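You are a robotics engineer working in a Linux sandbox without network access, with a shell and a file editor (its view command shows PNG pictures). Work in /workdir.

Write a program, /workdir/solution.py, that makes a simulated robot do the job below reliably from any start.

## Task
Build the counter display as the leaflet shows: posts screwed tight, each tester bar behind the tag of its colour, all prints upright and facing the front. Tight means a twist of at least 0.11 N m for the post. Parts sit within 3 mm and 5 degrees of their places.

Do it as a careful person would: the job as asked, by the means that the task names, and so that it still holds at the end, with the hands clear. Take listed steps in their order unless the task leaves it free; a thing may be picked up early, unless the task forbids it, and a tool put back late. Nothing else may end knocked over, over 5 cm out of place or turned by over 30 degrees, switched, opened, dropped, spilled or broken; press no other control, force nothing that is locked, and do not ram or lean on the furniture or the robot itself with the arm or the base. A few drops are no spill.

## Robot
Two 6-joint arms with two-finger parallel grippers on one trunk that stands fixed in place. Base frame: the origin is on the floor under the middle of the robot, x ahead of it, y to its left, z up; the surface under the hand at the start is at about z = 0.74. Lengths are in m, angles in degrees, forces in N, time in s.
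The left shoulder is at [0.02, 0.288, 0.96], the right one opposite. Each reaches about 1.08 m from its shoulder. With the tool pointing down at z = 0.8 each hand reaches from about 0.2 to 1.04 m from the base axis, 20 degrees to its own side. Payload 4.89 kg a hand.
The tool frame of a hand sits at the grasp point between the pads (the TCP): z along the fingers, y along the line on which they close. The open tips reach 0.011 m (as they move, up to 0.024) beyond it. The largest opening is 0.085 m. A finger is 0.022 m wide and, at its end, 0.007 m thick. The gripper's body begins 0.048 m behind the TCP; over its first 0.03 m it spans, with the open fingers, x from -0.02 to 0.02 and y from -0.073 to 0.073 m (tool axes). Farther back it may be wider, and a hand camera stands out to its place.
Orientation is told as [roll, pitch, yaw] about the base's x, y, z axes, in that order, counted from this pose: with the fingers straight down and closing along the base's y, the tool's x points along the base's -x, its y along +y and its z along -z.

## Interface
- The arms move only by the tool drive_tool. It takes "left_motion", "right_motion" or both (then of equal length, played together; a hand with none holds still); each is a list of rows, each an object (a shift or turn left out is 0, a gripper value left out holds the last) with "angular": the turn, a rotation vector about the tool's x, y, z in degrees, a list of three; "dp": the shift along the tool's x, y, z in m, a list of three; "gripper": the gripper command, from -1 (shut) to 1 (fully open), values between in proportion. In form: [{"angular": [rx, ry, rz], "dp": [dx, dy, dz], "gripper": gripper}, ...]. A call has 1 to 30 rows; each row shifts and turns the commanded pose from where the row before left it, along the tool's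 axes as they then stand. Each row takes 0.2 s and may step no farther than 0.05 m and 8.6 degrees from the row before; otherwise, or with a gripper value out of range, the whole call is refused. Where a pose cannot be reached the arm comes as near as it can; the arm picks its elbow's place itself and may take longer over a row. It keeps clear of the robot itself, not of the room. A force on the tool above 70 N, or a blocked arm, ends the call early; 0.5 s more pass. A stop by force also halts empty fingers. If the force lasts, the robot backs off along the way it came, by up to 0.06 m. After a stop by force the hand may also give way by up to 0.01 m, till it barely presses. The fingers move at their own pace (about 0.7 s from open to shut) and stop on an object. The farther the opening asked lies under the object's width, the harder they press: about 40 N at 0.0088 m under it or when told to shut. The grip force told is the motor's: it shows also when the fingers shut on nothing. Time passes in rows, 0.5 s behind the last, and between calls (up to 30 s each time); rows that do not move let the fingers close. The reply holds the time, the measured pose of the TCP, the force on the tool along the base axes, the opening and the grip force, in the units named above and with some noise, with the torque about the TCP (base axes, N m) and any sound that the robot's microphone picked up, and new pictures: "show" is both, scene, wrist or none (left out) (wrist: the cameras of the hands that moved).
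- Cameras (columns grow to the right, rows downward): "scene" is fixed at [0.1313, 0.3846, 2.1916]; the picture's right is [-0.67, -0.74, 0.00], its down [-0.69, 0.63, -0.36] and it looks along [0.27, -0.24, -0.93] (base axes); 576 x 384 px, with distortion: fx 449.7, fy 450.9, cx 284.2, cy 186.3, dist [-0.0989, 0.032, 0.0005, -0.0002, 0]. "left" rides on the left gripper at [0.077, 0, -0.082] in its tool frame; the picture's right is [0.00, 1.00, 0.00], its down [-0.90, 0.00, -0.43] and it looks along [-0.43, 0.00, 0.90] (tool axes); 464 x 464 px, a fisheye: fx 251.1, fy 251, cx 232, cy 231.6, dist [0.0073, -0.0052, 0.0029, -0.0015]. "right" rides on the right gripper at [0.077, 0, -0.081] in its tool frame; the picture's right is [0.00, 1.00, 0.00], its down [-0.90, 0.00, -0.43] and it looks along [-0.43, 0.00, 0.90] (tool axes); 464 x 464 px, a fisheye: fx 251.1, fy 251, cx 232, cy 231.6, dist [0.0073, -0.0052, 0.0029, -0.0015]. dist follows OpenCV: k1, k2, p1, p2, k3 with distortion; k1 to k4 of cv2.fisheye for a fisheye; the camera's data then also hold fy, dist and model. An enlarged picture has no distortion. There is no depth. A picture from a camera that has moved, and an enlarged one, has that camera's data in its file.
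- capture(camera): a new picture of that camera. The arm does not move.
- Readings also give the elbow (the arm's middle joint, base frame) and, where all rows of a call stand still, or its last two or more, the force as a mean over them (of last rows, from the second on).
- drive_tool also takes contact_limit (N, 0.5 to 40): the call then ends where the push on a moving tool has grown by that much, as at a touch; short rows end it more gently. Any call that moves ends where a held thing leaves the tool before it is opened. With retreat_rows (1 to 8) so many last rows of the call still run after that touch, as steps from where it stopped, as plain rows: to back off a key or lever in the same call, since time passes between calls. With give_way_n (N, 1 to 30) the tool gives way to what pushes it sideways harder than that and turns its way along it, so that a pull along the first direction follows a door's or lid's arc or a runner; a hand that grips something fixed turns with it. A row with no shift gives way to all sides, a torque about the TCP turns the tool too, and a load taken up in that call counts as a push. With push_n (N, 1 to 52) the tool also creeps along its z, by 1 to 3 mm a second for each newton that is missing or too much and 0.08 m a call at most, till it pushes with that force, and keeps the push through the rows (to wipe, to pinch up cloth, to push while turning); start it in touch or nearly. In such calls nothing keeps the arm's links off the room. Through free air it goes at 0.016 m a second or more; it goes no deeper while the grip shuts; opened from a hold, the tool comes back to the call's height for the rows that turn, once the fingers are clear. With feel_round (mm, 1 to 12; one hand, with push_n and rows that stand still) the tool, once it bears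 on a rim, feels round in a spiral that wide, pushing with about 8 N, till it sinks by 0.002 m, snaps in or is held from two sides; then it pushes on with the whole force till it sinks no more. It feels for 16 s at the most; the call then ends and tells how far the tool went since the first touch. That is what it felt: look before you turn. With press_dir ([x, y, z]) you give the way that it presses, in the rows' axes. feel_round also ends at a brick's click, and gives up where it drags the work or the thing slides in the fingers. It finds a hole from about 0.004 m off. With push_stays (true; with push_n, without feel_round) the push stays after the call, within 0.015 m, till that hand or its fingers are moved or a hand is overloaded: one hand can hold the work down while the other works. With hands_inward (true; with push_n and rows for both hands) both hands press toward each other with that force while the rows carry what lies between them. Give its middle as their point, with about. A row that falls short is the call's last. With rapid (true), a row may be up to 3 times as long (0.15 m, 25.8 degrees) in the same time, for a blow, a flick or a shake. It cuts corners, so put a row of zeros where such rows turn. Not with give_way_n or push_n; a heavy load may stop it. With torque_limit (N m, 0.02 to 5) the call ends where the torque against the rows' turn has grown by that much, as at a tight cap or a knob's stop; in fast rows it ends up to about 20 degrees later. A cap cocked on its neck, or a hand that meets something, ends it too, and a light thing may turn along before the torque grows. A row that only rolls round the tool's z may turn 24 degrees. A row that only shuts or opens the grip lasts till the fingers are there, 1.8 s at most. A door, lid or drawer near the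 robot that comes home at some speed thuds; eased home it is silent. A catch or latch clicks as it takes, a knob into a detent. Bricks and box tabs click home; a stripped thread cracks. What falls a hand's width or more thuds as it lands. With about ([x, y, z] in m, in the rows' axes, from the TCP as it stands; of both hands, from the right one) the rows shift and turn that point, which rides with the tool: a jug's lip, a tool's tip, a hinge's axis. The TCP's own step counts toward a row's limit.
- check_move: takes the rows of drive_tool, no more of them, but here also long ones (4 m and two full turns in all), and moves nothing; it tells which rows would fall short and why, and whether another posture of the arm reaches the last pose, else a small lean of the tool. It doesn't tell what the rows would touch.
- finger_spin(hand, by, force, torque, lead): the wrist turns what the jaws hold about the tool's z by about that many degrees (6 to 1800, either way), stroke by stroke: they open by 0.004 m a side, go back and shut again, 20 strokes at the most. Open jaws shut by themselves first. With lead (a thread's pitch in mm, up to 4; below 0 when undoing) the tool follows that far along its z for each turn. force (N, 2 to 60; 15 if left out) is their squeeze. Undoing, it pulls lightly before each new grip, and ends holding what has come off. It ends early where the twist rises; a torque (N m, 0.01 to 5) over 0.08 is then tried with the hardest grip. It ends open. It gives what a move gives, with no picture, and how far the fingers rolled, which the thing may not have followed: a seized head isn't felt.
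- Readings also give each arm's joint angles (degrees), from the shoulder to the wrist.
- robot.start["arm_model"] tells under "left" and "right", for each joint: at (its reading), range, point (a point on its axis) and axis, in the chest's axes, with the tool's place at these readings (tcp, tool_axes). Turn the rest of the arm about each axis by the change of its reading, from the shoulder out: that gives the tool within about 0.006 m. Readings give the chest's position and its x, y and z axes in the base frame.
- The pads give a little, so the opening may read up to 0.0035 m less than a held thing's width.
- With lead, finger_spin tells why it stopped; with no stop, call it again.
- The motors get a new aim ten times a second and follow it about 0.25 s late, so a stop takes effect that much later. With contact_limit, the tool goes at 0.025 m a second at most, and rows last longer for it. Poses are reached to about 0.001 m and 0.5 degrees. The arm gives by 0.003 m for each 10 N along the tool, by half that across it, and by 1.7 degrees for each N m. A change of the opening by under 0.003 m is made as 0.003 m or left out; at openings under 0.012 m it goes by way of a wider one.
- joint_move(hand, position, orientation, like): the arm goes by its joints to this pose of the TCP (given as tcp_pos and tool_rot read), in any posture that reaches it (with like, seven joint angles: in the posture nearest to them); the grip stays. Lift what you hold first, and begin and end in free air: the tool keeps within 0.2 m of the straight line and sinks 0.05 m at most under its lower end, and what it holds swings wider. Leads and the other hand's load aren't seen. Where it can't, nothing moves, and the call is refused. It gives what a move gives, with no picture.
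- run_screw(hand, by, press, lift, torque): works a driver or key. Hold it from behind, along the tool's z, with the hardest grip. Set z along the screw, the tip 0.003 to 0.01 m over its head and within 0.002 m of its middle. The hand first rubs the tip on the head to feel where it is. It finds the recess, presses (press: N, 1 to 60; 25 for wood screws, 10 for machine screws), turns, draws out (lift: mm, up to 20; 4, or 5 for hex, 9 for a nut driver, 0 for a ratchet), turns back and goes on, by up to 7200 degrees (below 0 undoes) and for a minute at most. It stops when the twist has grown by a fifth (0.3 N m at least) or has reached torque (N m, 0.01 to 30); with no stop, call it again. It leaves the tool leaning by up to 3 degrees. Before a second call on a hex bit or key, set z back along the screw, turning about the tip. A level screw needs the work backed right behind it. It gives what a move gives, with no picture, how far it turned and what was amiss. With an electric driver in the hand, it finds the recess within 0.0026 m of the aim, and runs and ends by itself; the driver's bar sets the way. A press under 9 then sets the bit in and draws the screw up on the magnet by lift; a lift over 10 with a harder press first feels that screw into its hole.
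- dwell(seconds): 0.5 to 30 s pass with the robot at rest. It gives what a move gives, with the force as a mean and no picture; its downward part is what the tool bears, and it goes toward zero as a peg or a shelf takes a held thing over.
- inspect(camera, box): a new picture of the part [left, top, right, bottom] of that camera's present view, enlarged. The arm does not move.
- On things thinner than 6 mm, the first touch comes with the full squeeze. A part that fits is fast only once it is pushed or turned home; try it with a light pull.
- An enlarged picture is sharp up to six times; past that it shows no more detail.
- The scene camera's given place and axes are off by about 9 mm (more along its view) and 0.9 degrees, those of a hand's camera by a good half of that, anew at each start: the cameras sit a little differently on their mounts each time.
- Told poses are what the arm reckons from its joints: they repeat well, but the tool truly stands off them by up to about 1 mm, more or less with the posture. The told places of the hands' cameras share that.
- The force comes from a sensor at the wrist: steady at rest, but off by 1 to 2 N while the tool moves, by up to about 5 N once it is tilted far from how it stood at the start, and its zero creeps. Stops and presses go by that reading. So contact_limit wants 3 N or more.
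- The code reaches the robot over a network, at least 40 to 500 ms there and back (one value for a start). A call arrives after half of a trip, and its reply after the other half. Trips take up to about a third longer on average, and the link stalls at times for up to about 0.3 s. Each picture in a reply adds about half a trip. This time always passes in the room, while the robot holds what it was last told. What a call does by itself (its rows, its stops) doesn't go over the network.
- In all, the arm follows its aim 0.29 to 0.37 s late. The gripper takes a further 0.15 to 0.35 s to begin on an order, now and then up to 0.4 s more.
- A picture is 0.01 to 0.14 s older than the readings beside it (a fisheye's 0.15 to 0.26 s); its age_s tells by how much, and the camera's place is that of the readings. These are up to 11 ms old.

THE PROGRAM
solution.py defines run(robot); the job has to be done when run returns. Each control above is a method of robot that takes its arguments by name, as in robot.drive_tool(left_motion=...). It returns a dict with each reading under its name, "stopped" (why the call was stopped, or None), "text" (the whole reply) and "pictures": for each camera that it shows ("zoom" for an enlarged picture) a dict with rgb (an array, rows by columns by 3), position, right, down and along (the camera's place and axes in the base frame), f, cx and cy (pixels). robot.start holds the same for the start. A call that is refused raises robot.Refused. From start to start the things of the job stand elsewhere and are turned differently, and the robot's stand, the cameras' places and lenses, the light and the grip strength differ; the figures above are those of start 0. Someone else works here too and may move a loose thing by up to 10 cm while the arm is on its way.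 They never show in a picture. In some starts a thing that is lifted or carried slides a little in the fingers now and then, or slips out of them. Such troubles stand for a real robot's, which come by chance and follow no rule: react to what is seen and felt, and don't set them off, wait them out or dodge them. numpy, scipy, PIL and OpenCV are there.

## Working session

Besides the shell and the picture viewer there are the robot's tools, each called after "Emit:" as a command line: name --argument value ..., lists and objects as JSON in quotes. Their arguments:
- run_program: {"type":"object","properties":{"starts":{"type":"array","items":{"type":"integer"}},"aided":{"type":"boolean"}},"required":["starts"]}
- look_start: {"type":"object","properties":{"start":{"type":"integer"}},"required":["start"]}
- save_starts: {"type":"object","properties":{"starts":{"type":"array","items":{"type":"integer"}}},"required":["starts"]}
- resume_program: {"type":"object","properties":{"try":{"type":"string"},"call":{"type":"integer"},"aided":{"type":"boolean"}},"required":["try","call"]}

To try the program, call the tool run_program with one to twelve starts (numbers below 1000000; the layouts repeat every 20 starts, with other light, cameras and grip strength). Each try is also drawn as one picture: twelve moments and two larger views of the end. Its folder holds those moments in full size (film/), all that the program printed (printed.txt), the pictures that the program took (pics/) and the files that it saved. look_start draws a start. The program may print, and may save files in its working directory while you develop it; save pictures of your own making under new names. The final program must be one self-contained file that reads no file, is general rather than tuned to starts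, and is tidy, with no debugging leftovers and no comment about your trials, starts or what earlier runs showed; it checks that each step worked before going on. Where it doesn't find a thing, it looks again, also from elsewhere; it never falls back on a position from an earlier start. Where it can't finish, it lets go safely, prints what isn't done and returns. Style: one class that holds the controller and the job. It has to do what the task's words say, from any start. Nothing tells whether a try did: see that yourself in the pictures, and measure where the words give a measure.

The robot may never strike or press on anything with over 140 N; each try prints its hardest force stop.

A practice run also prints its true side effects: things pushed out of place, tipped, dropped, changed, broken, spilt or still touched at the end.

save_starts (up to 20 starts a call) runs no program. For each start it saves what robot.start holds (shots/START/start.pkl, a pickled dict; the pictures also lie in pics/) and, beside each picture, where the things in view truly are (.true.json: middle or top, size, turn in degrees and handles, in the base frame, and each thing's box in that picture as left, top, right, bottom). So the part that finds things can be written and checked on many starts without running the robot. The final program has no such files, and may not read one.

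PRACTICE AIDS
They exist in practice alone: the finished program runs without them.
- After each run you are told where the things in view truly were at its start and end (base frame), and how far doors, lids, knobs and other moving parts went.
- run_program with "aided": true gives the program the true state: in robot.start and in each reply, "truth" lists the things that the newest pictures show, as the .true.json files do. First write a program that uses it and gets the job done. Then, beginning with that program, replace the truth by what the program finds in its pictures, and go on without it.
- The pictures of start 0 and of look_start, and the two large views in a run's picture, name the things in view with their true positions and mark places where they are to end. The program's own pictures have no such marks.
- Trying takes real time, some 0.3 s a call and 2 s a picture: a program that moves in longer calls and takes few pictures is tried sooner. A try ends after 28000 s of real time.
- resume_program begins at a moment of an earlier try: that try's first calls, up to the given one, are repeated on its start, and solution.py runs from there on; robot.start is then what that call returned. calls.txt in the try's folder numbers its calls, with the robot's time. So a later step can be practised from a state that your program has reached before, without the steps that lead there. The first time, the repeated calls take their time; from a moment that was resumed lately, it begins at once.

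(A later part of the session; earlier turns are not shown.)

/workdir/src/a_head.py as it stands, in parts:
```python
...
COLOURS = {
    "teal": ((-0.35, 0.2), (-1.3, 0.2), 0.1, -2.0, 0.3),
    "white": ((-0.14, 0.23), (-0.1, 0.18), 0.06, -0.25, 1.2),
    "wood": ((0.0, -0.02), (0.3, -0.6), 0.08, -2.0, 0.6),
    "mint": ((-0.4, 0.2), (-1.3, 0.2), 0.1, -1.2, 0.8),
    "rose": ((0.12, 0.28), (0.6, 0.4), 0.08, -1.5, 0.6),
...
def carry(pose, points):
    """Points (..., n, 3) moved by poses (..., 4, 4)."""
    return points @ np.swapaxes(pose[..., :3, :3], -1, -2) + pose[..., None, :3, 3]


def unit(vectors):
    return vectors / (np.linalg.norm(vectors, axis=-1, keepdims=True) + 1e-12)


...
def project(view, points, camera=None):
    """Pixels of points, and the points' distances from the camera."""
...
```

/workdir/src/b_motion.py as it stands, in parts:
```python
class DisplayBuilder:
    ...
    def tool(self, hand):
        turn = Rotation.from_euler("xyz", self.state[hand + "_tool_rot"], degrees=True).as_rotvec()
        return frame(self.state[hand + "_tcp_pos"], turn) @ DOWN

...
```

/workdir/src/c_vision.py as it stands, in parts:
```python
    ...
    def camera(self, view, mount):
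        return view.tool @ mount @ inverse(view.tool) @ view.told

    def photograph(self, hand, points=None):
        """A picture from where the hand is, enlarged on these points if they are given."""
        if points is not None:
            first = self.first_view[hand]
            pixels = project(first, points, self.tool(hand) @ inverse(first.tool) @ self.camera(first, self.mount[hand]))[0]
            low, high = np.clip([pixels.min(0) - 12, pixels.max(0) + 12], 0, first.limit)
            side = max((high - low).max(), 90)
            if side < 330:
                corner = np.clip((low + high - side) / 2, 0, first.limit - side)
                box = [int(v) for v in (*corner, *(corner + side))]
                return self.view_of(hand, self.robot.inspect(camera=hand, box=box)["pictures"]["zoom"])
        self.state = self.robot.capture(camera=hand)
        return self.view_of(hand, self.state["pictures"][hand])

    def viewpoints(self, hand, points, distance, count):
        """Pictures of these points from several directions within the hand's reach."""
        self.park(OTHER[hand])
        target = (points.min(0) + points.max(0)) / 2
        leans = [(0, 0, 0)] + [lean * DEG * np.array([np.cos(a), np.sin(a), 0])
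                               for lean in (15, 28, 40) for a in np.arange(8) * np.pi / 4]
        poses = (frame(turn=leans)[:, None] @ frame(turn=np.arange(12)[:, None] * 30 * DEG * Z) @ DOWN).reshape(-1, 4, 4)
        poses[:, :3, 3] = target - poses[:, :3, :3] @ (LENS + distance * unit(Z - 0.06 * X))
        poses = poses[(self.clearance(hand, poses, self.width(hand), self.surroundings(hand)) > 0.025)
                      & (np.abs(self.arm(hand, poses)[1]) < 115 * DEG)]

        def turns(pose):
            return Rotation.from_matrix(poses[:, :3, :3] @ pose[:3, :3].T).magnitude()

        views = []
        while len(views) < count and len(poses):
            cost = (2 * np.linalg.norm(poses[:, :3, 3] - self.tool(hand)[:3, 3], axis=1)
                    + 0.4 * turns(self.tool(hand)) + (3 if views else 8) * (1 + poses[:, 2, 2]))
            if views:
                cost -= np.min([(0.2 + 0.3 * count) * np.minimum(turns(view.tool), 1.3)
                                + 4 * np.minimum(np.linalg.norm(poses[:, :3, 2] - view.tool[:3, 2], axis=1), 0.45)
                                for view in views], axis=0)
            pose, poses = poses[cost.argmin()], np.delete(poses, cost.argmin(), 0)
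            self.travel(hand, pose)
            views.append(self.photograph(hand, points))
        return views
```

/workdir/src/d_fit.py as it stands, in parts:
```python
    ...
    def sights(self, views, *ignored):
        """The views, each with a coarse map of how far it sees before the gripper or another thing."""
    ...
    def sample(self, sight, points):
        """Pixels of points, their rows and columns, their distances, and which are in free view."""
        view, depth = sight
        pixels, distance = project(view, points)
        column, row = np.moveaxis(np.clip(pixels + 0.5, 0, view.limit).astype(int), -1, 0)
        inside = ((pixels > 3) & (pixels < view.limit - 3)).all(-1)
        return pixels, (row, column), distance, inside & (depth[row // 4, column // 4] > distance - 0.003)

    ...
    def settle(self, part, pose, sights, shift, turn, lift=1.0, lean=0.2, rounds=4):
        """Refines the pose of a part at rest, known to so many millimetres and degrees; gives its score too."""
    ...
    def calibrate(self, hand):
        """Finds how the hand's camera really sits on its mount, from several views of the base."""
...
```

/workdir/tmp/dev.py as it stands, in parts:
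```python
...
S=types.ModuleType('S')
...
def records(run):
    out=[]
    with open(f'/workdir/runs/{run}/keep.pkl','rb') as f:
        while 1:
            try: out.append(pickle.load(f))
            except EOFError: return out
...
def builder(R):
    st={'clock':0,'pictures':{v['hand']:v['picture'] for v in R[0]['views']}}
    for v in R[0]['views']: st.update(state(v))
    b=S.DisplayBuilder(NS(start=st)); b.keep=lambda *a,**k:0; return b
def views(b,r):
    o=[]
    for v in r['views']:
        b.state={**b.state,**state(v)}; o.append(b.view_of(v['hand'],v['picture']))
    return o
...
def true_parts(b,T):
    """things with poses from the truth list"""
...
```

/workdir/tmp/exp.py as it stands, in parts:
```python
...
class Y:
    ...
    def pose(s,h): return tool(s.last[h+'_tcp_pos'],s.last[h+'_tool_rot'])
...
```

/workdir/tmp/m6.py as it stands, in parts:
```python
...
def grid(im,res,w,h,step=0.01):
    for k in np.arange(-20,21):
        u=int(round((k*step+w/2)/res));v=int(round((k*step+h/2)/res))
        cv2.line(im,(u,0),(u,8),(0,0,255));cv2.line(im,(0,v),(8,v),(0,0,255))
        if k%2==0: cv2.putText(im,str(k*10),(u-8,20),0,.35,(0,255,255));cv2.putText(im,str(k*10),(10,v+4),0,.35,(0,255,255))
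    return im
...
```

```bash
cd /workdir; cat src/d_fit.py src/collect.py src/z_dev.py src/y_tail.py
```

```text
    # ------------------------------------------------------------------ fitting shapes to pictures

    def likeness(self, view, colour):
        """How much each pixel looks like this colour, from 0 to 1."""
        if colour not in view.likeness:
            near, far, slack, dark, light = COLOURS[colour]
            offset, run = view.hues[..., :2] - near, np.subtract(far, near)
            share = np.clip(offset @ run / (run @ run), 0, 1)
            miss = ((offset - share[..., None] * run) ** 2).sum(2) / slack ** 2
            tone = view.hues[..., 2]
            view.likeness[colour] = np.exp(-0.5 * (miss + ((tone - np.clip(tone, dark, light)) / 0.2) ** 2))
        return view.likeness[colour]

    def sights(self, views, *ignored):
        """The views, each with a coarse map of how far it sees before the gripper or another thing."""
        known = self.placed_boxes([t for t in self.things if not any(t is i for i in ignored)])
        result = []
        for view in views:
            poses, half = gripper_boxes(view.width)
            eye, rays = view.camera[:3, 3], view.rays @ view.camera[:3, :3].T
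            depth = np.full(rays.shape[:2], 9, np.float32)
            for pose, size in zip(*joined(known + [(view.tool @ poses[:-1], half[:-1])])):
                away, reach = np.linalg.norm(pose[:3, 3] - eye), np.linalg.norm(size)
                near = rays @ (pose[:3, 3] - eye) > (np.sqrt(away ** 2 - reach ** 2) if away > reach else -1)
                depth[near] = np.minimum(depth[near], ray_box(eye, rays[near], pose, size))
            result.append((view, cv2.erode(depth, np.ones((2, 2)), anchor=(0, 0))))
        return result

    def sample(self, sight, points):
        """Pixels of points, their rows and columns, their distances, and which are in free view."""
        view, depth = sight
        pixels, distance = project(view, points)
        column, row = np.moveaxis(np.clip(pixels + 0.5, 0, view.limit).astype(int), -1, 0)
        inside = ((pixels > 3) & (pixels < view.limit - 3)).all(-1)
        return pixels, (row, column), distance, inside & (depth[row // 4, column // 4] > distance - 0.003)

    def unhidden(self, shape, pose, eye):
        """Which of a shape's edge samples the shape's other pieces don't hide."""
        points = outline(shape, pose, eye)[0]
        free = np.ones(len(points), bool)
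        for index, (box, half) in enumerate(zip(*shape.boxes)):
            hidden = ray_box(points, unit(eye - points), pose @ box, half - 0.3 * MM) < np.inf
            free &= ~hidden | (shape.owner == index)
        return free

    def colour_fit(self, part, poses, sights, chosen=slice(None)):
        """For each pose, how well the part's faces show their colours."""
        shape, match, seen = part.shape, 0, 0
        spots = carry(poses, shape.spot[chosen])
        facing = shape.facing[chosen] @ np.swapaxes(poses[:, :3, :3], 1, 2)
        for sight in sights:
            view = sight[0]
            _, at, distance, free = self.sample(sight, spots)
            weight = free * np.maximum(((view.camera[:3, 3] - spots) * facing).sum(-1) / distance, 0)
            for colour in set(shape.colour[chosen]):
                image = self.likeness(view, part.colour if colour == "own" else colour)
                match = match + (weight * (shape.colour[chosen] == colour) * image[at]).sum(1)
            seen = seen + weight.sum(1)
        return match / (seen + 0.01 * len(spots[0]))

    def rate(self, part, poses, sights, blur, count=None, like=None):
        """For each pose, from 0 to 1, how well the pictures show the part there, give or take the blur."""
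        shape, edge, seen, halo, rims = part.shape, 0, 0, 0, 1e-6
        for sight in sights:
            view, eye = sight[0], sight[0].camera[:3, 3]
            points, along, out, shows, rim = outline(shape, poses, eye, count)
            pixels, at, distance, free = self.sample(sight, points)
            if like is not None:
                free &= self.unhidden(shape, like, eye)[:count]
            run = project(view, points + MM * along)[0] - pixels
            direction = np.round(np.arctan2(run[..., 0], -run[..., 1]) * 8 / np.pi).astype(int) % 8
            scale = view.focal[0] / distance
            weight = (shows & free) * np.minimum(np.linalg.norm(run, axis=-1) / (MM * scale), 1) * np.where(rim, 1, 0.5)
            miss = view.edge_distance[(direction, *at)] / np.maximum(blur * scale, 1.2)
            edge, seen = edge + (weight * np.exp(-0.5 * miss ** 2)).sum(1), seen + weight.sum(1)
            beside = self.sample(sight, points + (0.003 + blur) * out)[1]
            weight = weight * (rim & (shape.owner[:count] >= 0))
            halo = halo + (weight * (1 - self.likeness(view, part.colour or shape.colour[0])[beside])).sum(1)
            rims = rims + weight.sum(1)
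        edge = edge / (seen + 0.025 * len(sights) * points.shape[1])
        colour = self.colour_fit(part, poses, sights, slice(count))
        self.terms = edge, colour, halo / rims, seen / points.shape[1] / len(sights)  #DEV
        return edge * (0.3 + 0.7 * np.sqrt(colour)) * (0.7 + 0.3 * halo / rims)

    def varied(self, pose, pivot, changes):
        """The pose, shifted and turned by rows of six numbers along and about the pivot's axes."""
        return pivot @ frame(changes[..., :3], changes[..., 3:]) @ inverse(pivot) @ pose

    def climb(self, part, pose, sights, pivot, spread, rounds=5):
        """The best pose round the given one, by random samples that draw ever closer together."""
        best, spread = np.zeros((1, 6)), np.array(spread, float)
        blur = max(spread[:3].max(), spread[3:].max() * part.shape.size / 3) / 2
        for _ in range(rounds):
            tried = best[self.random.integers(len(best), size=250)] + self.random.normal(size=(250, 6)) * spread
            tried = np.vstack([best, tried])
            scores = self.rate(part, self.varied(pose, pivot, tried), sights, min(blur, 0.005), 140,
                               self.varied(pose, pivot, best[0]))
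            best = tried[np.argsort(-scores)[:8]]
            spread, blur = spread * 0.55, blur * 0.6
        return self.varied(pose, pivot, best[0])

    def edge_matches(self, shape, pose, sight, reach):
        """Points of the shape, the picture's edges within so many pixels of them, and the edges' normals."""
        view, eye = sight[0], sight[0].camera[:3, 3]
        points, along, _, shows, _ = outline(shape, pose, eye)
        pixels, _, distance, free = self.sample(sight, points)
        run = project(view, points + MM * along)[0] - pixels
        keep = (shows & free & self.unhidden(shape, pose, eye)
                & (np.linalg.norm(run, axis=1) > 0.3 * MM * view.focal[0] / distance))
        points, pixels, run = points[keep], pixels[keep], unit(run[keep])
        normal = run[:, ::-1] * (1, -1)
        if not keep.any():
            return np.zeros((0, 3)), pixels, normal
        steps = np.arange(-reach - 1, reach + 1.1, 0.5)
        profile = np.mean([cv2.remap(view.rgb, np.float32((pixels + k * run)[:, None] + steps[:, None] * normal[:, None]),
                                     None, cv2.INTER_CUBIC) for k in (-1.5, 0, 1.5)], axis=0)
        slope = np.linalg.norm(profile[:, 2:] - profile[:, :-2], axis=2)
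        before, here, after = slope[:, :-2], slope[:, 1:-1], slope[:, 2:]
        peaks = (here >= before) & (here > after) & (here > view.faint * (profile.mean((1, 2))[:, None] + 25))
        best = np.arange(len(points)), (np.sqrt(here) * peaks * np.exp(-(steps[2:-2] / reach) ** 2)).argmax(1)
        offset = steps[2:-2][best[1]] + 0.25 * (before - after)[best] / np.minimum(before - 2 * here + after, -1e-6)[best]
        found = peaks[best]
        return carry(inverse(pose), points[found]), (pixels + offset[:, None] * normal)[found], normal[found]

    def solve(self, misses, start):
        """Robust least squares of misses in pixels, each unknown being expected at 0 give or take 1."""
        x = np.array(start, float)
        for _ in range(4):
            miss = misses(x)
            slopes = np.stack([(misses(x + step) - miss) / 0.01 for step in 0.01 * np.eye(len(x))], 1)
            weighted = slopes.T / (1 + (miss / 0.6) ** 2)
            x -= np.linalg.solve(weighted @ slopes + np.eye(len(x)), weighted @ miss + x)
        return x

    def polish(self, part, pose, sights, pivot, spread, reaches=(3, 2, 2)):
        """The pose, expected within the spread of the given one, that puts the edges on the pictures' own."""
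        x = np.zeros(6)
        for reach in reaches:
            matches = [self.edge_matches(part.shape, self.varied(pose, pivot, x * spread), s, reach) for s in sights]

            def misses(x):
                moved = self.varied(pose, pivot, x * spread)
                return np.concatenate([((project(view, carry(moved, points))[0] - pixels) * normals).sum(1)
                                       for (view, _), (points, pixels, normals) in zip(sights, matches)])
            x = self.solve(misses, x)
        return self.varied(pose, pivot, x * spread)

    def score(self, part, pose, sights):
        return self.rate(part, pose[None], sights, 0.5 * MM, like=pose)[0]

    def middle(self, part, pose=None):
        return carry(part.pose if pose is None else pose, part.shape.middle[None])[0]

    def settle(self, part, pose, sights, shift, turn, lift=1.0, lean=0.2, rounds=4):
        """Refines the pose of a part at rest, known to so many millimetres and degrees; gives its score too."""
        pivot = frame(carry(pose, part.shape.middle[None] * (1, 1, 0))[0])
        level = np.array([0, 0, lift * MM, lean * DEG, lean * DEG, 0])
        if rounds:
            pose = self.climb(part, pose, sights, pivot, level + [shift * MM, shift * MM, 0, 0, 0, turn * DEG], rounds)
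        pose = self.polish(part, pose, sights, pivot, level + [0.002, 0.002, 0, 0, 0, 2 * DEG * (turn > 0)])
        return pose, self.score(part, pose, sights)

    def search(self, part, sights, area, rests):
        """Poses and scores, best first, of the part within an area (x and y range) in one of the rest poses."""
        size = part.shape.size
        pitch = 0.003 if size < 0.1 else 0.005
        grid = np.stack(np.meshgrid(np.arange(*area[:2], pitch), np.arange(*area[2:], pitch), [0]), -1).reshape(-1, 3)
        poses = []
        for rest in rests:
            rest = frame(-carry(rest, part.shape.middle[None])[0] * (1, 1, 0)) @ rest
            spots = carry(rest, part.shape.spot)
            core = spots[np.linalg.norm(spots[:, :2], axis=1) < np.linalg.norm(spots[:, :2], axis=1).min() + 0.012][:8]
            near = np.zeros(len(grid))
            for sight in sights:
                image = cv2.dilate(self.likeness(sight[0], part.colour or part.shape.colour[0]), np.ones((7, 7)))
                _, at, _, free = self.sample(sight, grid[:, None] + core)
                near = np.maximum(near, (image[at] * free).mean(1))
            places = grid[np.argsort(-near)[:min(2500, (near > 0.25).sum() + 1)]]
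            turns = 1 if np.ptp(spots[:, :2]) < 0.025 else int(size * 180) + 12
            poses.append((frame(places)[:, None] @ frame(turn=np.arange(turns)[:, None] / turns * 2 * np.pi * Z) @ rest))
        poses = np.concatenate([p.reshape(-1, 4, 4) for p in poses])
        for spots, count in ((10, 40000), (40, 8000)):
            if len(poses) > count:
                fits = np.concatenate([self.colour_fit(part, poses[i:i + 8000], sights, slice(spots))
                                       for i in range(0, len(poses), 8000)])
                poses = poses[np.argsort(-fits)[:count]]
        scores = np.concatenate([self.rate(part, poses[i:i + 2000], sights, 0.003, 90) for i in range(0, len(poses), 2000)])
        poses, found = poses[np.argsort(-scores)], []
        while len(poses) and len(found) < 12:
            seed = poses[0]
            poses = poses[self.apart(part, poses, seed) > 0.008]
            pivot = frame(self.middle(part, seed))
            pose = self.climb(part, seed, sights, pivot, [0.003, 0.003, 0.002, 0, 0, 0.008 / size], 3)
            found.append((pose, self.rate(part, pose[None], sights, 1.5 * MM, like=pose)[0]))
        return sorted(found, key=lambda entry: -entry[1])

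    def apart(self, part, poses, pose):
        """The farthest that a corner of the part moves between each of the poses and the one."""
        corners = part.shape.corners * ((0, 0, 1) if part.kind == "post" else 1)
        return np.linalg.norm(carry(poses, corners) - carry(pose, corners), axis=-1).max(-1)

    def calibrate(self, hand):
        """Finds how the hand's camera really sits on its mount, from several views of the base."""
        base = self.base
        views = self.viewpoints(hand, carry(base.pose, base.shape.corners), 0.35, 4)
        self.keep("calibrate", views)  #DEV
        sights, matches = self.sights(views, base), []
        for sight in sights:
            pose, score = self.settle(base, base.pose, [sight], 7, 1, lift=6, lean=0.5, rounds=6)
            self.log("  calibration view %.2f" % score)  #DEV
            if score > 0.5:
                matches.append((sight[0], *self.edge_matches(base.shape, pose, sight, 2)))
        if len(matches) < 3:
            return False

        def unknowns(x):
            return (self.varied(self.mount[hand], frame(LENS), x[:6] * np.repeat([0.005, 0.6 * DEG], 3)),
                    self.varied(base.pose, frame(base.pose[:3, 3]), x[6:] * [0.02, 0.02, 0.005, 0, 0, 3 * DEG]))

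        def misses(x):
            mount, pose = unknowns(x)
            return np.concatenate([((project(view, carry(pose, points), self.camera(view, mount))[0] - pixels) * normals).sum(1)
                                   for view, points, pixels, normals in matches])
        x = np.zeros(12)
        for _ in range(4):
            x = self.solve(misses, x)
        self.log("  calibrated", hand, x.round(2), np.median(np.abs(misses(x))).round(3), unknowns(x)[1][:3, 3].round(4))  #DEV
        if np.median(np.abs(misses(x))) > 0.3:
            return False
        self.mount[hand], base.pose = unknowns(x)
        self.table = base.pose[2, 3]
        return True

    def build(self):
        bars = self.truth("bar")
        b = np.array(min(bars, key=lambda t: t["centre"][0])["centre"]) + [0.15, 0.255, 0]
        self.base.pose = frame([b[0], b[1], 0.74])
        self.wall = b[1] + 0.62
        self.room.append((self.base.pose @ boxes_of([(165, 600, 80, 620, 0, 280), (-200, 300, -600, 600, 0, 110), (-160, -30, -460, -390, 0, 220)])[0], boxes_of([(165, 600, 80, 620, 0, 280), (-200, 300, -600, 600, 0, 110), (-160, -30, -460, -390, 0, 220)])[1]))
        self.keep("start", self.first_view.values())
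        def area(*r): return carry(self.base.pose, np.array(list(itertools.product(*np.reshape(r, (3, 2))))) * MM)
        for hand in SIDE:
            self.keep("base", self.viewpoints(hand, carry(self.base.pose, self.base.shape.corners), 0.35, 4))
            if hand == "left":
                self.keep("left", self.viewpoints(hand, area(-190, 130, 170, 500, 0, 0), 0.36, 2))
            else:
                self.keep("goods", self.viewpoints(hand, area(-170, 40, -460, -190, 0, 120), 0.33, 2))
                self.keep("header", self.viewpoints(hand, area(40, 320, -480, -100, 0, 0), 0.38, 2))
#DEV{
    def log(self, *args):
        print("%5.0f" % self.state["clock"], *args)

    def truth(self, kind):
        names = dict(base="display base", cheek="stepped cheek", post="post", shelf="display shelf", tag="scent tag", bar="tester soap bar", header="header sign")
        return [t for t in self.state.get("truth", []) if t["name"] == names[kind]]

    def keep(self, name, views, **more):
        import pickle
        data = [dict(hand=v.hand, picture=v.raw, tool=v.tool, width=v.width) for v in views]
        with open("keep.pkl", "ab") as f:
            pickle.dump(dict(name=name, clock=self.state["clock"], views=data, mount=dict(self.mount), wood=dict(self.wood), table=self.table,
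                             things=[dict(kind=t.kind, colour=t.colour, pose=t.pose, hold=t.hold, placed=t.placed) for t in self.things],
                             truth=self.state.get("truth"), **more), f)
#DEV}


def run(robot):
    DisplayBuilder(robot).build()
```

```bash
cd /workdir; cat tmp/dev.py tmp/mock.py tmp/t4.py tmp/t2.py; sed -n 1,60p tmp/m7.py; ls runs; ls shots/0 shots/0/pics
```

```text
import pickle,numpy as np,time,sys,os,cv2,glob
from types import SimpleNamespace as NS
from lib import R2rpy
np.set_printoptions(precision=2,suppress=True,linewidth=200)
import types
S=types.ModuleType('S')
exec(compile(''.join(open(f).read() for f in sorted(glob.glob('/workdir/src/[a-h]_*.py'))+['/workdir/src/z_dev.py']),'all','exec'),S.__dict__)
def records(run):
    out=[]
    with open(f'/workdir/runs/{run}/keep.pkl','rb') as f:
        while 1:
            try: out.append(pickle.load(f))
            except EOFError: return out
def state(v):
    h=v['hand']; return {h+'_tcp_pos':v['tool'][:3,3],h+'_tool_rot':R2rpy(v['tool'][:3,:3]),h+'_grip_width':v['width']}
def builder(R):
    st={'clock':0,'pictures':{v['hand']:v['picture'] for v in R[0]['views']}}
    for v in R[0]['views']: st.update(state(v))
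    b=S.DisplayBuilder(NS(start=st)); b.keep=lambda *a,**k:0; return b
def views(b,r):
    o=[]
    for v in r['views']:
        b.state={**b.state,**state(v)}; o.append(b.view_of(v['hand'],v['picture']))
    return o
def draw(b,view,items,sc=1,gain=True):
    im=view.raw['rgb'][...,::-1].copy()
    if gain: im=np.clip(im*(190/np.percentile(im,97)),0,255).astype(np.uint8)
    im=cv2.resize(im,None,fx=sc,fy=sc,interpolation=cv2.INTER_CUBIC)
    for part,pose in items:
        sight=b.sights([view],part)[0]; eye=view.camera[:3,3]
        P,_,_,sh,_=S.outline(part.shape,pose,eye); px,_,_,free=b.sample(sight,P)
        for u in ((px+.5)*sc-.5)[sh&free&b.unhidden(part.shape,pose,eye)]: cv2.circle(im,(int(u[0]*16),int(u[1]*16)),11,(0,0,255),-1,cv2.LINE_AA,4)
    return im[::-1,::-1].copy()
def tile(ims,cols,out='/workdir/tmp/a.png'):
    ims=list(ims)
    while len(ims)%cols: ims.append(ims[0]*0)
    cv2.imwrite(out,np.vstack([np.hstack(ims[i:i+cols]) for i in range(0,len(ims),cols)]))
def true_parts(b,T):
    """things with poses from the truth list"""
    names={'stepped cheek':'cheek','post':'post','display shelf':'shelf','scent tag':'tag','tester soap bar':'bar','header sign':'header'}
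    T=sorted([t for t in T if t['name'] in names],key=lambda t:(t['name'],t['centre'][0])); out=[]; n={}
    for t in T:
        k=names[t['name']]; i=n[k]=n.get(k,-1)+1
        p=b.thing(k,{'tag':['charcoal','rose','oat','mint'],'bar':['oat','mint','charcoal','rose']}.get(k,[None]*4)[i])
        tilt=t['tilt'] if k=='header' and t['tilt']>45 else 0
        p.pose=S.frame(t['centre'],[0,0,np.radians(t['yaw']+90)])@S.frame(turn=[0,-np.radians(tilt),0])@S.frame(-p.shape.middle); p.truth=t; out.append(p)
    return out
import pickle,numpy as np,time,copy,importlib,sys,os
from m7 import truth
from lib import rpy2R,R2rpy,Rot
class Mock:
    def __init__(s,i):
        s.start=pickle.load(open(f'/workdir/shots/{i}/start.pkl','rb')); s.start['truth']=truth(i); s.st=dict(s.start); s.st['stopped']=None; s.calls=0; s.rows=0
    def drive_tool(s,**k):
        s.st=dict(s.st); s.calls+=1
        for h in('left','right'):
            rows=k.get(h+'_motion')
            if not rows: continue
            assert len(rows)<=30; s.rows+=len(rows)
            p=np.array(s.st[h+'_tcp_pos']);R=rpy2R(s.st[h+'_tool_rot'])
            for r in rows:
                assert np.linalg.norm(r.get('dp',0))<=.05 and np.linalg.norm(r.get('angular',0))<=8.6
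                p=p+R@r.get('dp',[0,0,0]); R=R@Rot.from_rotvec(r.get('angular',[0,0,0]),degrees=True).as_matrix()
                if 'gripper' in r: s.st[h+'_grip_width']=.0425*(r['gripper']+1)
            s.st[h+'_tcp_pos']=p.tolist(); s.st[h+'_tool_rot']=R2rpy(R).tolist()
        return s.st
    def capture(s,camera): return s.st
    def inspect(s,camera,box):
        assert min(box)>=0 and max(box)<=464; s.box=box
        if getattr(s,'verbose',0): print(' zoom',camera,box,np.round(s.st[camera+'_tcp_pos'],2),np.round(s.st[camera+'_tool_rot']))
        return {'pictures':{'zoom':s.start['pictures'][camera]}}
from dev import *
ims=[];C={}
for run in('017_start28','017_start32','017_start36'):
    R=records(run); b=builder(R); b.base.pose=R[0]['things'][0]['pose']
    for r in R:
        if r['name']=='base':
            V=views(b,r); b.viewpoints=lambda *a:V; t=time.time(); b.calibrate(V[0].hand); print(time.time()-t)
    parts=true_parts(b,R[0]['truth']); b.things+=parts
    for r in R:
        if r['name'] in('left','goods','header'):
            V=views(b,r)
            for p in parts:
                if r['name']=={'cheek':'left','shelf':'left','header':'header'}.get(p.kind,'goods'):
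                    s=b.sights(V,p); q,sc=b.settle(p,p.pose,s,1.5,1*(p.kind!='post'),1,3 if p.kind in('header','shelf') else .2)
                    print(p.name,((b.middle(p,q)-b.middle(p))*1000).round(1),np.degrees(S.difference(p.pose,q)[1]).round(1),round(sc,2),np.ravel(b.terms)); p.pose=q
            ims.append(draw(b,V[1],[(p,p.pose) for p in parts]))
tile(ims,3)
from mock import *
import solution as S
os.chdir('/tmp')
for i in map(int,sys.argv[1:]):
    m=Mock(i); m.verbose=len(sys.argv)<3; t=time.time()
    try: S.run(m); print(i,'ok',m.calls,m.rows,round(time.time()-t,1))
    except RuntimeError as e: print(i,e)
os.remove('keep.pkl')
from meas import *
import json,glob
def truth(i):
    th={}
    for f in glob.glob(f'/workdir/shots/{i}/pics/*.true.json'):
        for t in json.load(open(f))['things']: th[(t['name'],tuple(t['centre']))]=t
    return [th[k] for k in sorted(th)]
if __name__=='__main__':
  R={}
  for i in range(20):
    S=pickle.load(open(f'shots/{i}/start.pkl','rb')); T=truth(i)
    g=lambda n:[t for t in T if t['name']==n]
    bars=[np.array(t['centre']) for t in g('tester soap bar')]; base=bars[0]+[.15,.255,0]; base[2]=.758
    def col(h,P,k=1):
        p=S['pictures'][h]; u=proj(p,P).round().astype(int); u=u[(u>2).all(1)&(u<461).all(1)]
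        if not len(u): return np.full(3,np.nan)
        return np.median(np.vstack([p['rgb'][v-k:v+k+1,w-k:w+k+1].reshape(-1,3) for w,v in u]),0)+4.
    def f(c): return np.array([np.log(c[0]/c[1]),np.log(c[2]/c[1]),np.log(c[1])])
    rs=np.random.default_rng(0)
    for h in('left','right'):
        tab=f(col(h,np.array([[base[0]-.15,base[1]+y,.74] for y in np.linspace(-.15,.15,20)]+[[base[0]+.14,base[1]+y,.74] for y in np.linspace(-.15,.1,20)] if h=='left' else [[base[0]+x,base[1]-.52,.74] for x in np.linspace(-.15,0,20)])))
        R.setdefault('table '+h,[]).append(tab)
        def add(n,P,k=1): R.setdefault(n,[]).append(f(col(h,np.array(P),k))-tab)
        if h=='left':
            add('base',base+rs.uniform(-.08,.08,(30,3))*[1,1,0])
            for t in g('display shelf'): add('shelf',[np.array(t['centre'])+[np.cos(np.radians(t['yaw']))*s,np.sin(np.radians(t['yaw']))*s,.009] for s in np.linspace(-.13,.13,20)])
            for t in g('stepped cheek'): add('cheek',[np.array(t['centre'])+[s,0,.03] for s in np.linspace(.01,.06,5)])
        else:
            add('board',[bars[0]+[x,-.135,-.032] for x in np.linspace(.15,.25,10)])
            for n,b in zip(('oat','mint','char','rose'),bars): add(n,[b+[0,y,.028] for y in np.linspace(-.04,.04,10)])
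            for t in g('post'): add('post',[np.array(t['centre'])+[0,0,z] for z in np.linspace(-.05,.08,10)])
  for n,v in R.items(): print('%-12s'%n,np.nanpercentile(v,[5,50,95],axis=0).T.round(2).tolist())
002_start1
003_start0
004_start0
005_start0
006_start0
007_start0
008_start0
009_start0
010_start0
011_start0
012_start0
013_start0
014_start0
015_start0
015_start3
016_start21
016_start24
016_start28
016_start32
016_start33
016_start35
016_start36
016_start37
017_start28
017_start32
017_start36
shots/0:
pics
start.pkl

shots/0/pics:
000_left.json
000_left.png
000_left.true.json
000_right.json
000_right.png
000_right.true.json
000_scene.json
000_scene.png
000_scene.true.json
```

View /workdir/start0/pics/000_scene.png

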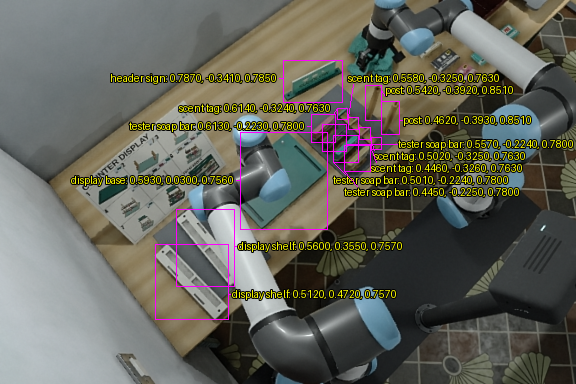

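View /workdir/tmp/a.png

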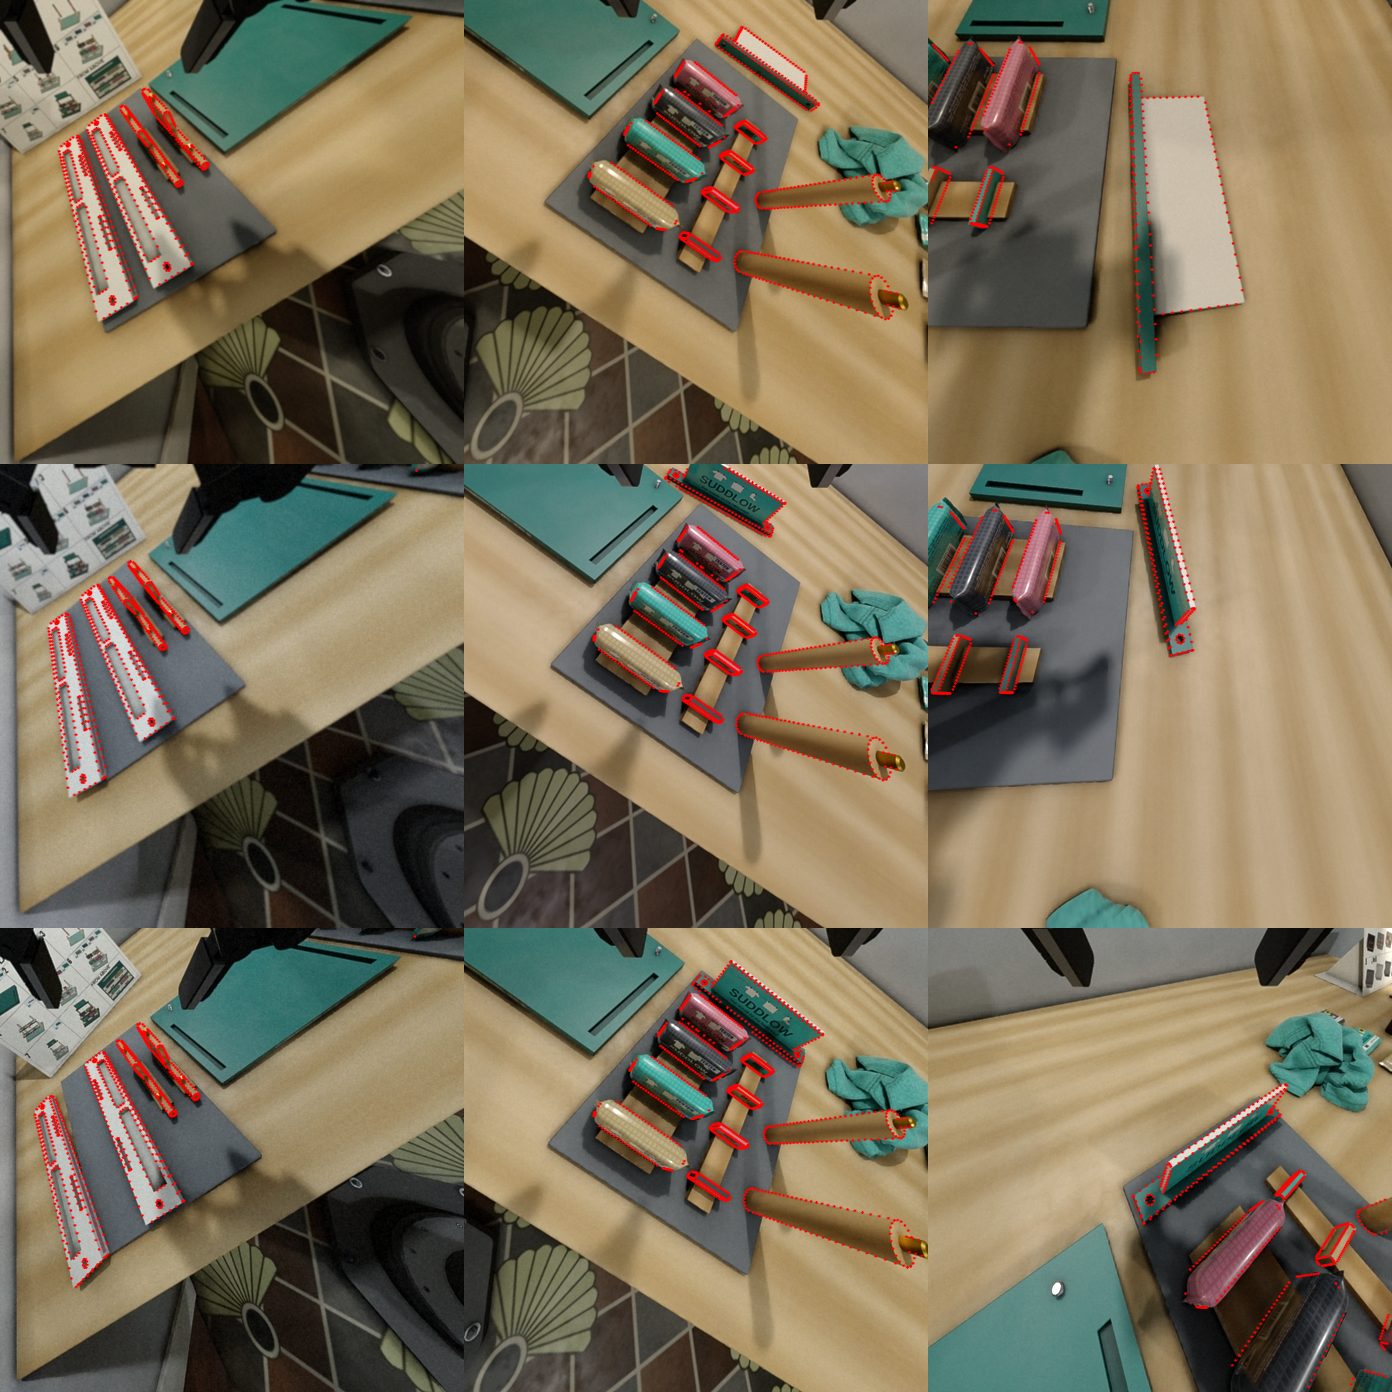

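```bash
cd /workdir/tmp; cat > t5.py <<'E'
from dev import *
R=records('017_start32'); b=builder(R); b.base.pose=R[0]['things'][0]['pose']
tg=S.carry(b.base.pose,np.array([[-.03,.335,0]]))[0]
for r in R:
    if r['name']=='left':
        for v in views(b,r):
            print(v.tool[:3,3],v.tool[:3,2],'zoom along',v.told[:3,2],'to target',S.unit(tg-v.told[:3,3]),v.focal,v.centre,v.lens,S.project(v,tg)[0])
E
python t5.py; grep -n inspect ../runs/017_start32/calls.txt | cut -c1-160 | head -20; nproc; free -g | head -2
```

```text
[0.71 0.26 1.02] [ 0. -0. -1.] zoom along [-0.   -0.43 -0.9 ] to target [-0.   -0.06 -1.  ] [308.3 308.3] [233.  420.8] None [231.53 294.62]
[0.67 0.19 0.99] [ 0.33  0.33 -0.88] zoom along [ 0.66  0.08 -0.74] to target [ 0.38  0.3  -0.87] [162.5 162.5] [348.3 348.3] None [348.01 282.01]
3:3 5.9 s inspect
5:5 10.8 s inspect
7:7 14.7 s inspect
9:9 17.9 s inspect
11:11 21.2 s inspect
13:13 24.7 s inspect
16:16 33.5 s inspect
18:18 38.8 s inspect
20:20 42.6 s inspect
22:22 46.5 s inspect
24:24 50.4 s inspect
26:26 53.9 s inspect
28:28 56.9 s inspect
30:30 60.4 s inspect
2
               total        used        free      shared  buff/cache   available
Mem:               3           0           3           0           0           3
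```

```bash
cd /workdir/tmp; sed -i 's/if side < 330:/if side < 260:/; s/unit(Z - 0.06 \* X)/unit(Z - 0.15 * X)/' ../src/c_vision.py; sed -i 's/if score > 0.5:/if score > 0.35:/' ../src/d_fit.py
cat > t6.py <<'E'
from dev import *
import matplotlib; matplotlib.use('Agg'); import matplotlib.pyplot as plt
C={}
def add(b,p,V,tag):
    for sight in b.sights(V,p):
        v=sight[0]; sp=S.carry(p.pose,p.shape.spot); fc=p.shape.facing@p.pose[:3,:3].T
        _,at,d,free=b.sample(sight,sp); w=free&(((v.camera[:3,3]-sp)*fc).sum(-1)/d>.35)
        if p.kind=='tag': w&=p.shape.spot[:,2]>.011
        for c in set(p.shape.colour):
            k=w&(p.shape.colour==c); C.setdefault((p.colour+' '+p.kind if c=='own' else c+' '+p.kind),[]).append(np.c_[v.hues[at][k],np.full(k.sum(),tag)])
ims=[]
for n,run in enumerate(('017_start28','017_start32','017_start36')):
    R=records(run); b=builder(R); b.base.pose=R[0]['things'][0]['pose']; b.log=lambda *a:0
    for r in R:
        if r['name']=='base':
            V=views(b,r); b.viewpoints=lambda *a:V; print(b.calibrate(V[0].hand)); add(b,b.base,V,n)
    parts=true_parts(b,R[0]['truth']); b.things+=parts
    for r in R:
        if r['name'] in('left','goods','header'):
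            V=views(b,r)
            for p in parts:
                if r['name']=={'cheek':'left','shelf':'left','header':'header'}.get(p.kind,'goods'):
                    p.pose,sc=b.settle(p,p.pose,b.sights(V,p),1.5,1*(p.kind!='post'),1,3 if p.kind in('header','shelf') else .2); add(b,p,V,n)
    pickle.dump(dict(mount=b.mount,things=[(t.kind,t.colour,t.pose) for t in b.things]),open(run+'.pkl','wb'))
fig,ax=plt.subplots(4,7,figsize=(17,10)); ax=ax.reshape(2,2,7).transpose(0,2,1).reshape(-1,2)
for (k,v),a in zip(sorted(C.items()),ax):
    v=np.vstack(v); a[0].scatter(v[:,0],v[:,1],c=v[:,3],s=5,cmap='brg'); a[0].set_title(k); a[0].grid(); a[1].scatter(v[:,0],v[:,2],c=v[:,3],s=5,cmap='brg'); a[1].grid()
    c=S.COLOURS[k.split()[0]]; a[0].plot(*zip(c[0],c[1]),'k-'); a[1].axhline(c[3],c='k'); a[1].axhline(c[4],c='k')
plt.tight_layout(); plt.savefig('a.png',dpi=85)
E
python t6.py
```

```text
Traceback (most recent call last):
  File "/workdir/tmp/t6.py", line 2, in <module>
    import matplotlib; matplotlib.use('Agg'); import matplotlib.pyplot as plt
    ^^^^^^^^^^^^^^^^^
ModuleNotFoundError: No module named 'matplotlib'
```

```bash
cd /workdir/tmp; python - <<'E'
s=open('t6.py').read()
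s=s.replace("import matplotlib; matplotlib.use('Agg'); import matplotlib.pyplot as plt\n","")
s=s[:s.index("fig,ax=")]+'''
for k,v in sorted(C.items()):
    v=np.vstack(v); print('%-14s'%k,' | '.join(' '.join('%5.2f'%x for x in np.percentile(v[v[:,3]==n][:,:3],[15,50,85],axis=0).T.ravel()) for n in range(3) if (v[:,3]==n).any()))
'''
open('t6.py','w').write(s)
E
python t6.py; cd ..; python tmp/m7.py
```

```text
True
True
True
True
True
True
charcoal bar   -0.16 -0.15 -0.14  0.28  0.31  0.32 -0.54 -0.44 -0.13 | -0.21 -0.19 -0.17  0.25  0.30  0.32 -0.03  0.14  0.52 | -0.19 -0.17 -0.15  0.31  0.34  0.37 -0.65 -0.42  0.03
charcoal tag   -0.15 -0.13 -0.12  0.27  0.28  0.30 -1.09 -0.66 -0.61 | -0.21 -0.19 -0.18  0.28  0.30  0.32 -0.61 -0.10 -0.06 | -0.19 -0.18 -0.16  0.32  0.34  0.34 -0.98 -0.75 -0.72
mint bar       -0.93 -0.84 -0.60  0.25  0.25  0.26  0.14  0.20  0.24 | -0.96 -0.84 -0.61  0.21  0.22  0.22  0.74  0.76  0.83 | -0.96 -0.87 -0.59  0.26  0.26  0.27  0.10  0.23  0.29
mint tag       -0.95 -0.71 -0.54 -0.03  0.14  0.24 -1.11 -0.51  0.09 | -0.93 -0.64 -0.52 -0.04  0.14  0.21 -0.64 -0.10  0.65 | -0.96 -0.70 -0.56 -0.02  0.17  0.25 -1.36 -0.76  0.02
oat bar        -0.05 -0.05 -0.04 -0.01  0.02  0.06  0.07  0.13  0.17 | -0.09 -0.08 -0.07 -0.01  0.02  0.04  0.67  0.69  0.73 | -0.06 -0.05 -0.05  0.02  0.04  0.08  0.04  0.15  0.20
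oat tag        -0.04  0.05  0.17 -0.36 -0.16  0.05 -0.91 -0.58  0.06 | -0.08  0.02  0.13 -0.31 -0.13  0.06 -0.53 -0.14  0.67 | -0.06  0.05  0.12 -0.31 -0.12  0.08 -1.12 -0.81  0.02
rose bar        0.10  0.17  0.23  0.31  0.37  0.39 -0.41 -0.04  0.10 |  0.03  0.14  0.19  0.29  0.33  0.35  0.01  0.56  0.72 |  0.10  0.18  0.23  0.35  0.38  0.40 -0.58 -0.12  0.17
rose tag        0.20  0.20  0.21  0.35  0.36  0.36 -0.09 -0.08 -0.06 |  0.16  0.16  0.17  0.31  0.32  0.33  0.47  0.49  0.53 |  0.19  0.19  0.20  0.35  0.37  0.38 -0.17 -0.10 -0.01
teal base      -0.85 -0.66 -0.48  0.22  0.25  0.28 -0.26 -0.08  0.45 | -0.91 -0.66 -0.47  0.22  0.23  0.24  0.33  0.52  0.69 | -0.92 -0.68 -0.48  0.23  0.25  0.27 -0.44 -0.23 -0.11
teal header    -0.74 -0.54 -0.50  0.22  0.24  0.25 -0.28 -0.20 -0.16 | -1.33 -0.95 -0.52  0.15  0.19  0.21 -1.10 -0.66  0.21 | -1.25 -0.67 -0.10  0.19  0.23  0.26 -1.58 -0.40 -0.17
white header   -0.13 -0.13 -0.12  0.26  0.27  0.27  0.28  0.32  0.33 | -0.16 -0.16 -0.16  0.20  0.20  0.21  0.88  0.92  0.96 | -0.15 -0.14 -0.14  0.27  0.27  0.27  0.35  0.40  0.45
white shelf    -0.14 -0.13 -0.13  0.27  0.29  0.30  0.41  0.67  0.83 | -0.14 -0.13 -0.13  0.23  0.24  0.24  0.70  0.97  1.12 | -0.13 -0.13 -0.12  0.22  0.23  0.24 -0.32 -0.01  0.18
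wood cheek      0.08  0.16  0.32 -0.47 -0.28 -0.15 -0.75 -0.10  0.22 |  0.04  0.20  0.32 -0.39 -0.30 -0.07 -0.78 -0.07  0.62 |  0.07  0.21  0.31 -0.45 -0.32 -0.12 -1.56 -0.95 -0.30
wood post       0.08  0.14  0.20 -0.38 -0.29 -0.19 -0.72 -0.47 -0.22 |  0.03  0.10  0.16 -0.31 -0.23 -0.16 -0.24  0.05  0.38 |  0.06  0.13  0.18 -0.32 -0.22 -0.13 -0.88 -0.58 -0.28
table left   [[0.07, 0.11, 0.17], [-0.31, -0.26, -0.17], [4.86, 4.94, 5.09]]
base         [[-0.62, -0.46, -0.38], [0.19, 0.22, 0.24], [-0.16, -0.1, -0.06]]
shelf        [[-0.13, -0.12, -0.11], [0.17, 0.21, 0.24], [-0.29, 0.1, 0.38]]
cheek        [[-0.09, 0.04, 0.14], [-0.29, -0.07, 0.11], [-0.68, -0.15, 0.05]]
table right  [[0.03, 0.09, 0.15], [-0.27, -0.22, -0.14], [4.93, 5.02, 5.16]]
board        [[-0.17, -0.15, 0.1], [-0.21, 0.24, 0.29], [-0.56, -0.29, -0.17]]
oat          [[-0.06, -0.04, -0.02], [-0.02, 0.02, 0.11], [-0.25, 0.01, 0.13]]
mint         [[-0.74, -0.64, -0.53], [0.14, 0.17, 0.23], [-0.27, 0.08, 0.24]]
char         [[-0.17, -0.16, -0.12], [0.19, 0.25, 0.29], [-0.9, -0.44, -0.1]]
rose         [[-0.06, 0.19, 0.24], [0.26, 0.29, 0.33], [-1.66, -0.15, 0.12]]
post         [[0.04, 0.1, 0.19], [-0.38, -0.23, -0.09], [-0.8, -0.51, -0.22]]
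```

```bash
cd /workdir/tmp; cat > t7.py <<'E'
from dev import *
def ref(v):
    h=v.hues+b.wood[v.hand]
    below = h[1::4, 1::4][(v.rays @ v.camera[:3, :3].T)[..., 2] < -0.6]
    bright=below[below[:,2]>np.median(below[:,2])]
    warmth=bright[:,0]-bright[:,1]
    return np.median(bright[warmth>np.percentile(warmth,65)],axis=0)
for run in('017_start28','017_start32','017_start36'):
    R=records(run); b=builder(R); b.base.pose=R[0]['things'][0]['pose']
    print(run,b.wood)
    for r in R[:3]:
        for v in views(b,r):
            s=b.sights([v],b.base)[0]; sp=S.carry(b.base.pose,b.base.shape.spot[b.base.shape.facing[:,2]>.5]); _,at,d,free=b.sample(s,sp)
            if free.any(): print(' ',r['name'],v.hand,np.median(v.hues[at][free],0)+b.wood[v.hand],ref(v))
E
python t7.py
```

```text
017_start28 {'left': array([ 0.17, -0.41,  4.29], dtype=float32), 'right': array([ 0.18, -0.37,  4.73], dtype=float32)}
  start left [-0.34 -0.12  4.81] [ 0.15 -0.35  4.97]
  start right [-0.52 -0.13  4.71] [ 0.18 -0.36  4.95]
  base left [-0.49 -0.14  4.63] [ 0.17 -0.41  4.77]
  base left [-0.62 -0.14  4.63] [ 0.16 -0.38  4.87]
  base left [-0.59 -0.14  4.64] [ 0.17 -0.4   4.85]
  base left [-0.4  -0.13  4.78] [ 0.17 -0.42  4.91]
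  left left [-0.12 -0.52  4.18] [ 0.16 -0.39  4.81]
  left left [-0.62 -0.14  4.56] [ 0.18 -0.44  4.72]
017_start32 {'left': array([ 0.11, -0.25,  4.04], dtype=float32), 'right': array([ 0.18, -0.26,  4.21], dtype=float32)}
  start left [-0.41 -0.    4.82] [ 0.09 -0.2   4.95]
  start right [-0.5  -0.04  4.86] [ 0.15 -0.24  5.02]
  base left [-0.52 -0.    4.64] [ 0.1  -0.25  4.81]
  base left [-0.69 -0.01  4.55] [ 0.11 -0.26  4.77]
  base left [-0.45 -0.    4.76] [ 0.11 -0.26  4.87]
  base left [-0.68 -0.01  4.66] [ 0.1  -0.24  4.91]
  left left [-0.8  -0.03  3.75] [ 0.1  -0.24  4.83]
  left left [-0.66 -0.01  4.61] [ 0.11 -0.26  4.8 ]
017_start36 {'left': array([ 0.11, -0.26,  5.  ], dtype=float32), 'right': array([ 0.15, -0.32,  4.74], dtype=float32)}
  start left [-0.37 -0.02  4.92] [ 0.1  -0.25  5.05]
  start right [-0.61 -0.06  4.7 ] [ 0.14 -0.3   4.88]
  base left [-0.56 -0.03  4.76] [ 0.11 -0.28  4.92]
  base left [-0.69 -0.03  4.76] [ 0.11 -0.27  4.98]
  base left [-0.68 -0.03  4.66] [ 0.11 -0.29  4.89]
  base left [-0.47 -0.03  4.73] [ 0.12 -0.3   4.85]
  left left [-0.51 -0.04  4.58] [ 0.11 -0.27  4.83]
  left left [-0.68 -0.03  4.67] [ 0.12 -0.3   4.82]
```

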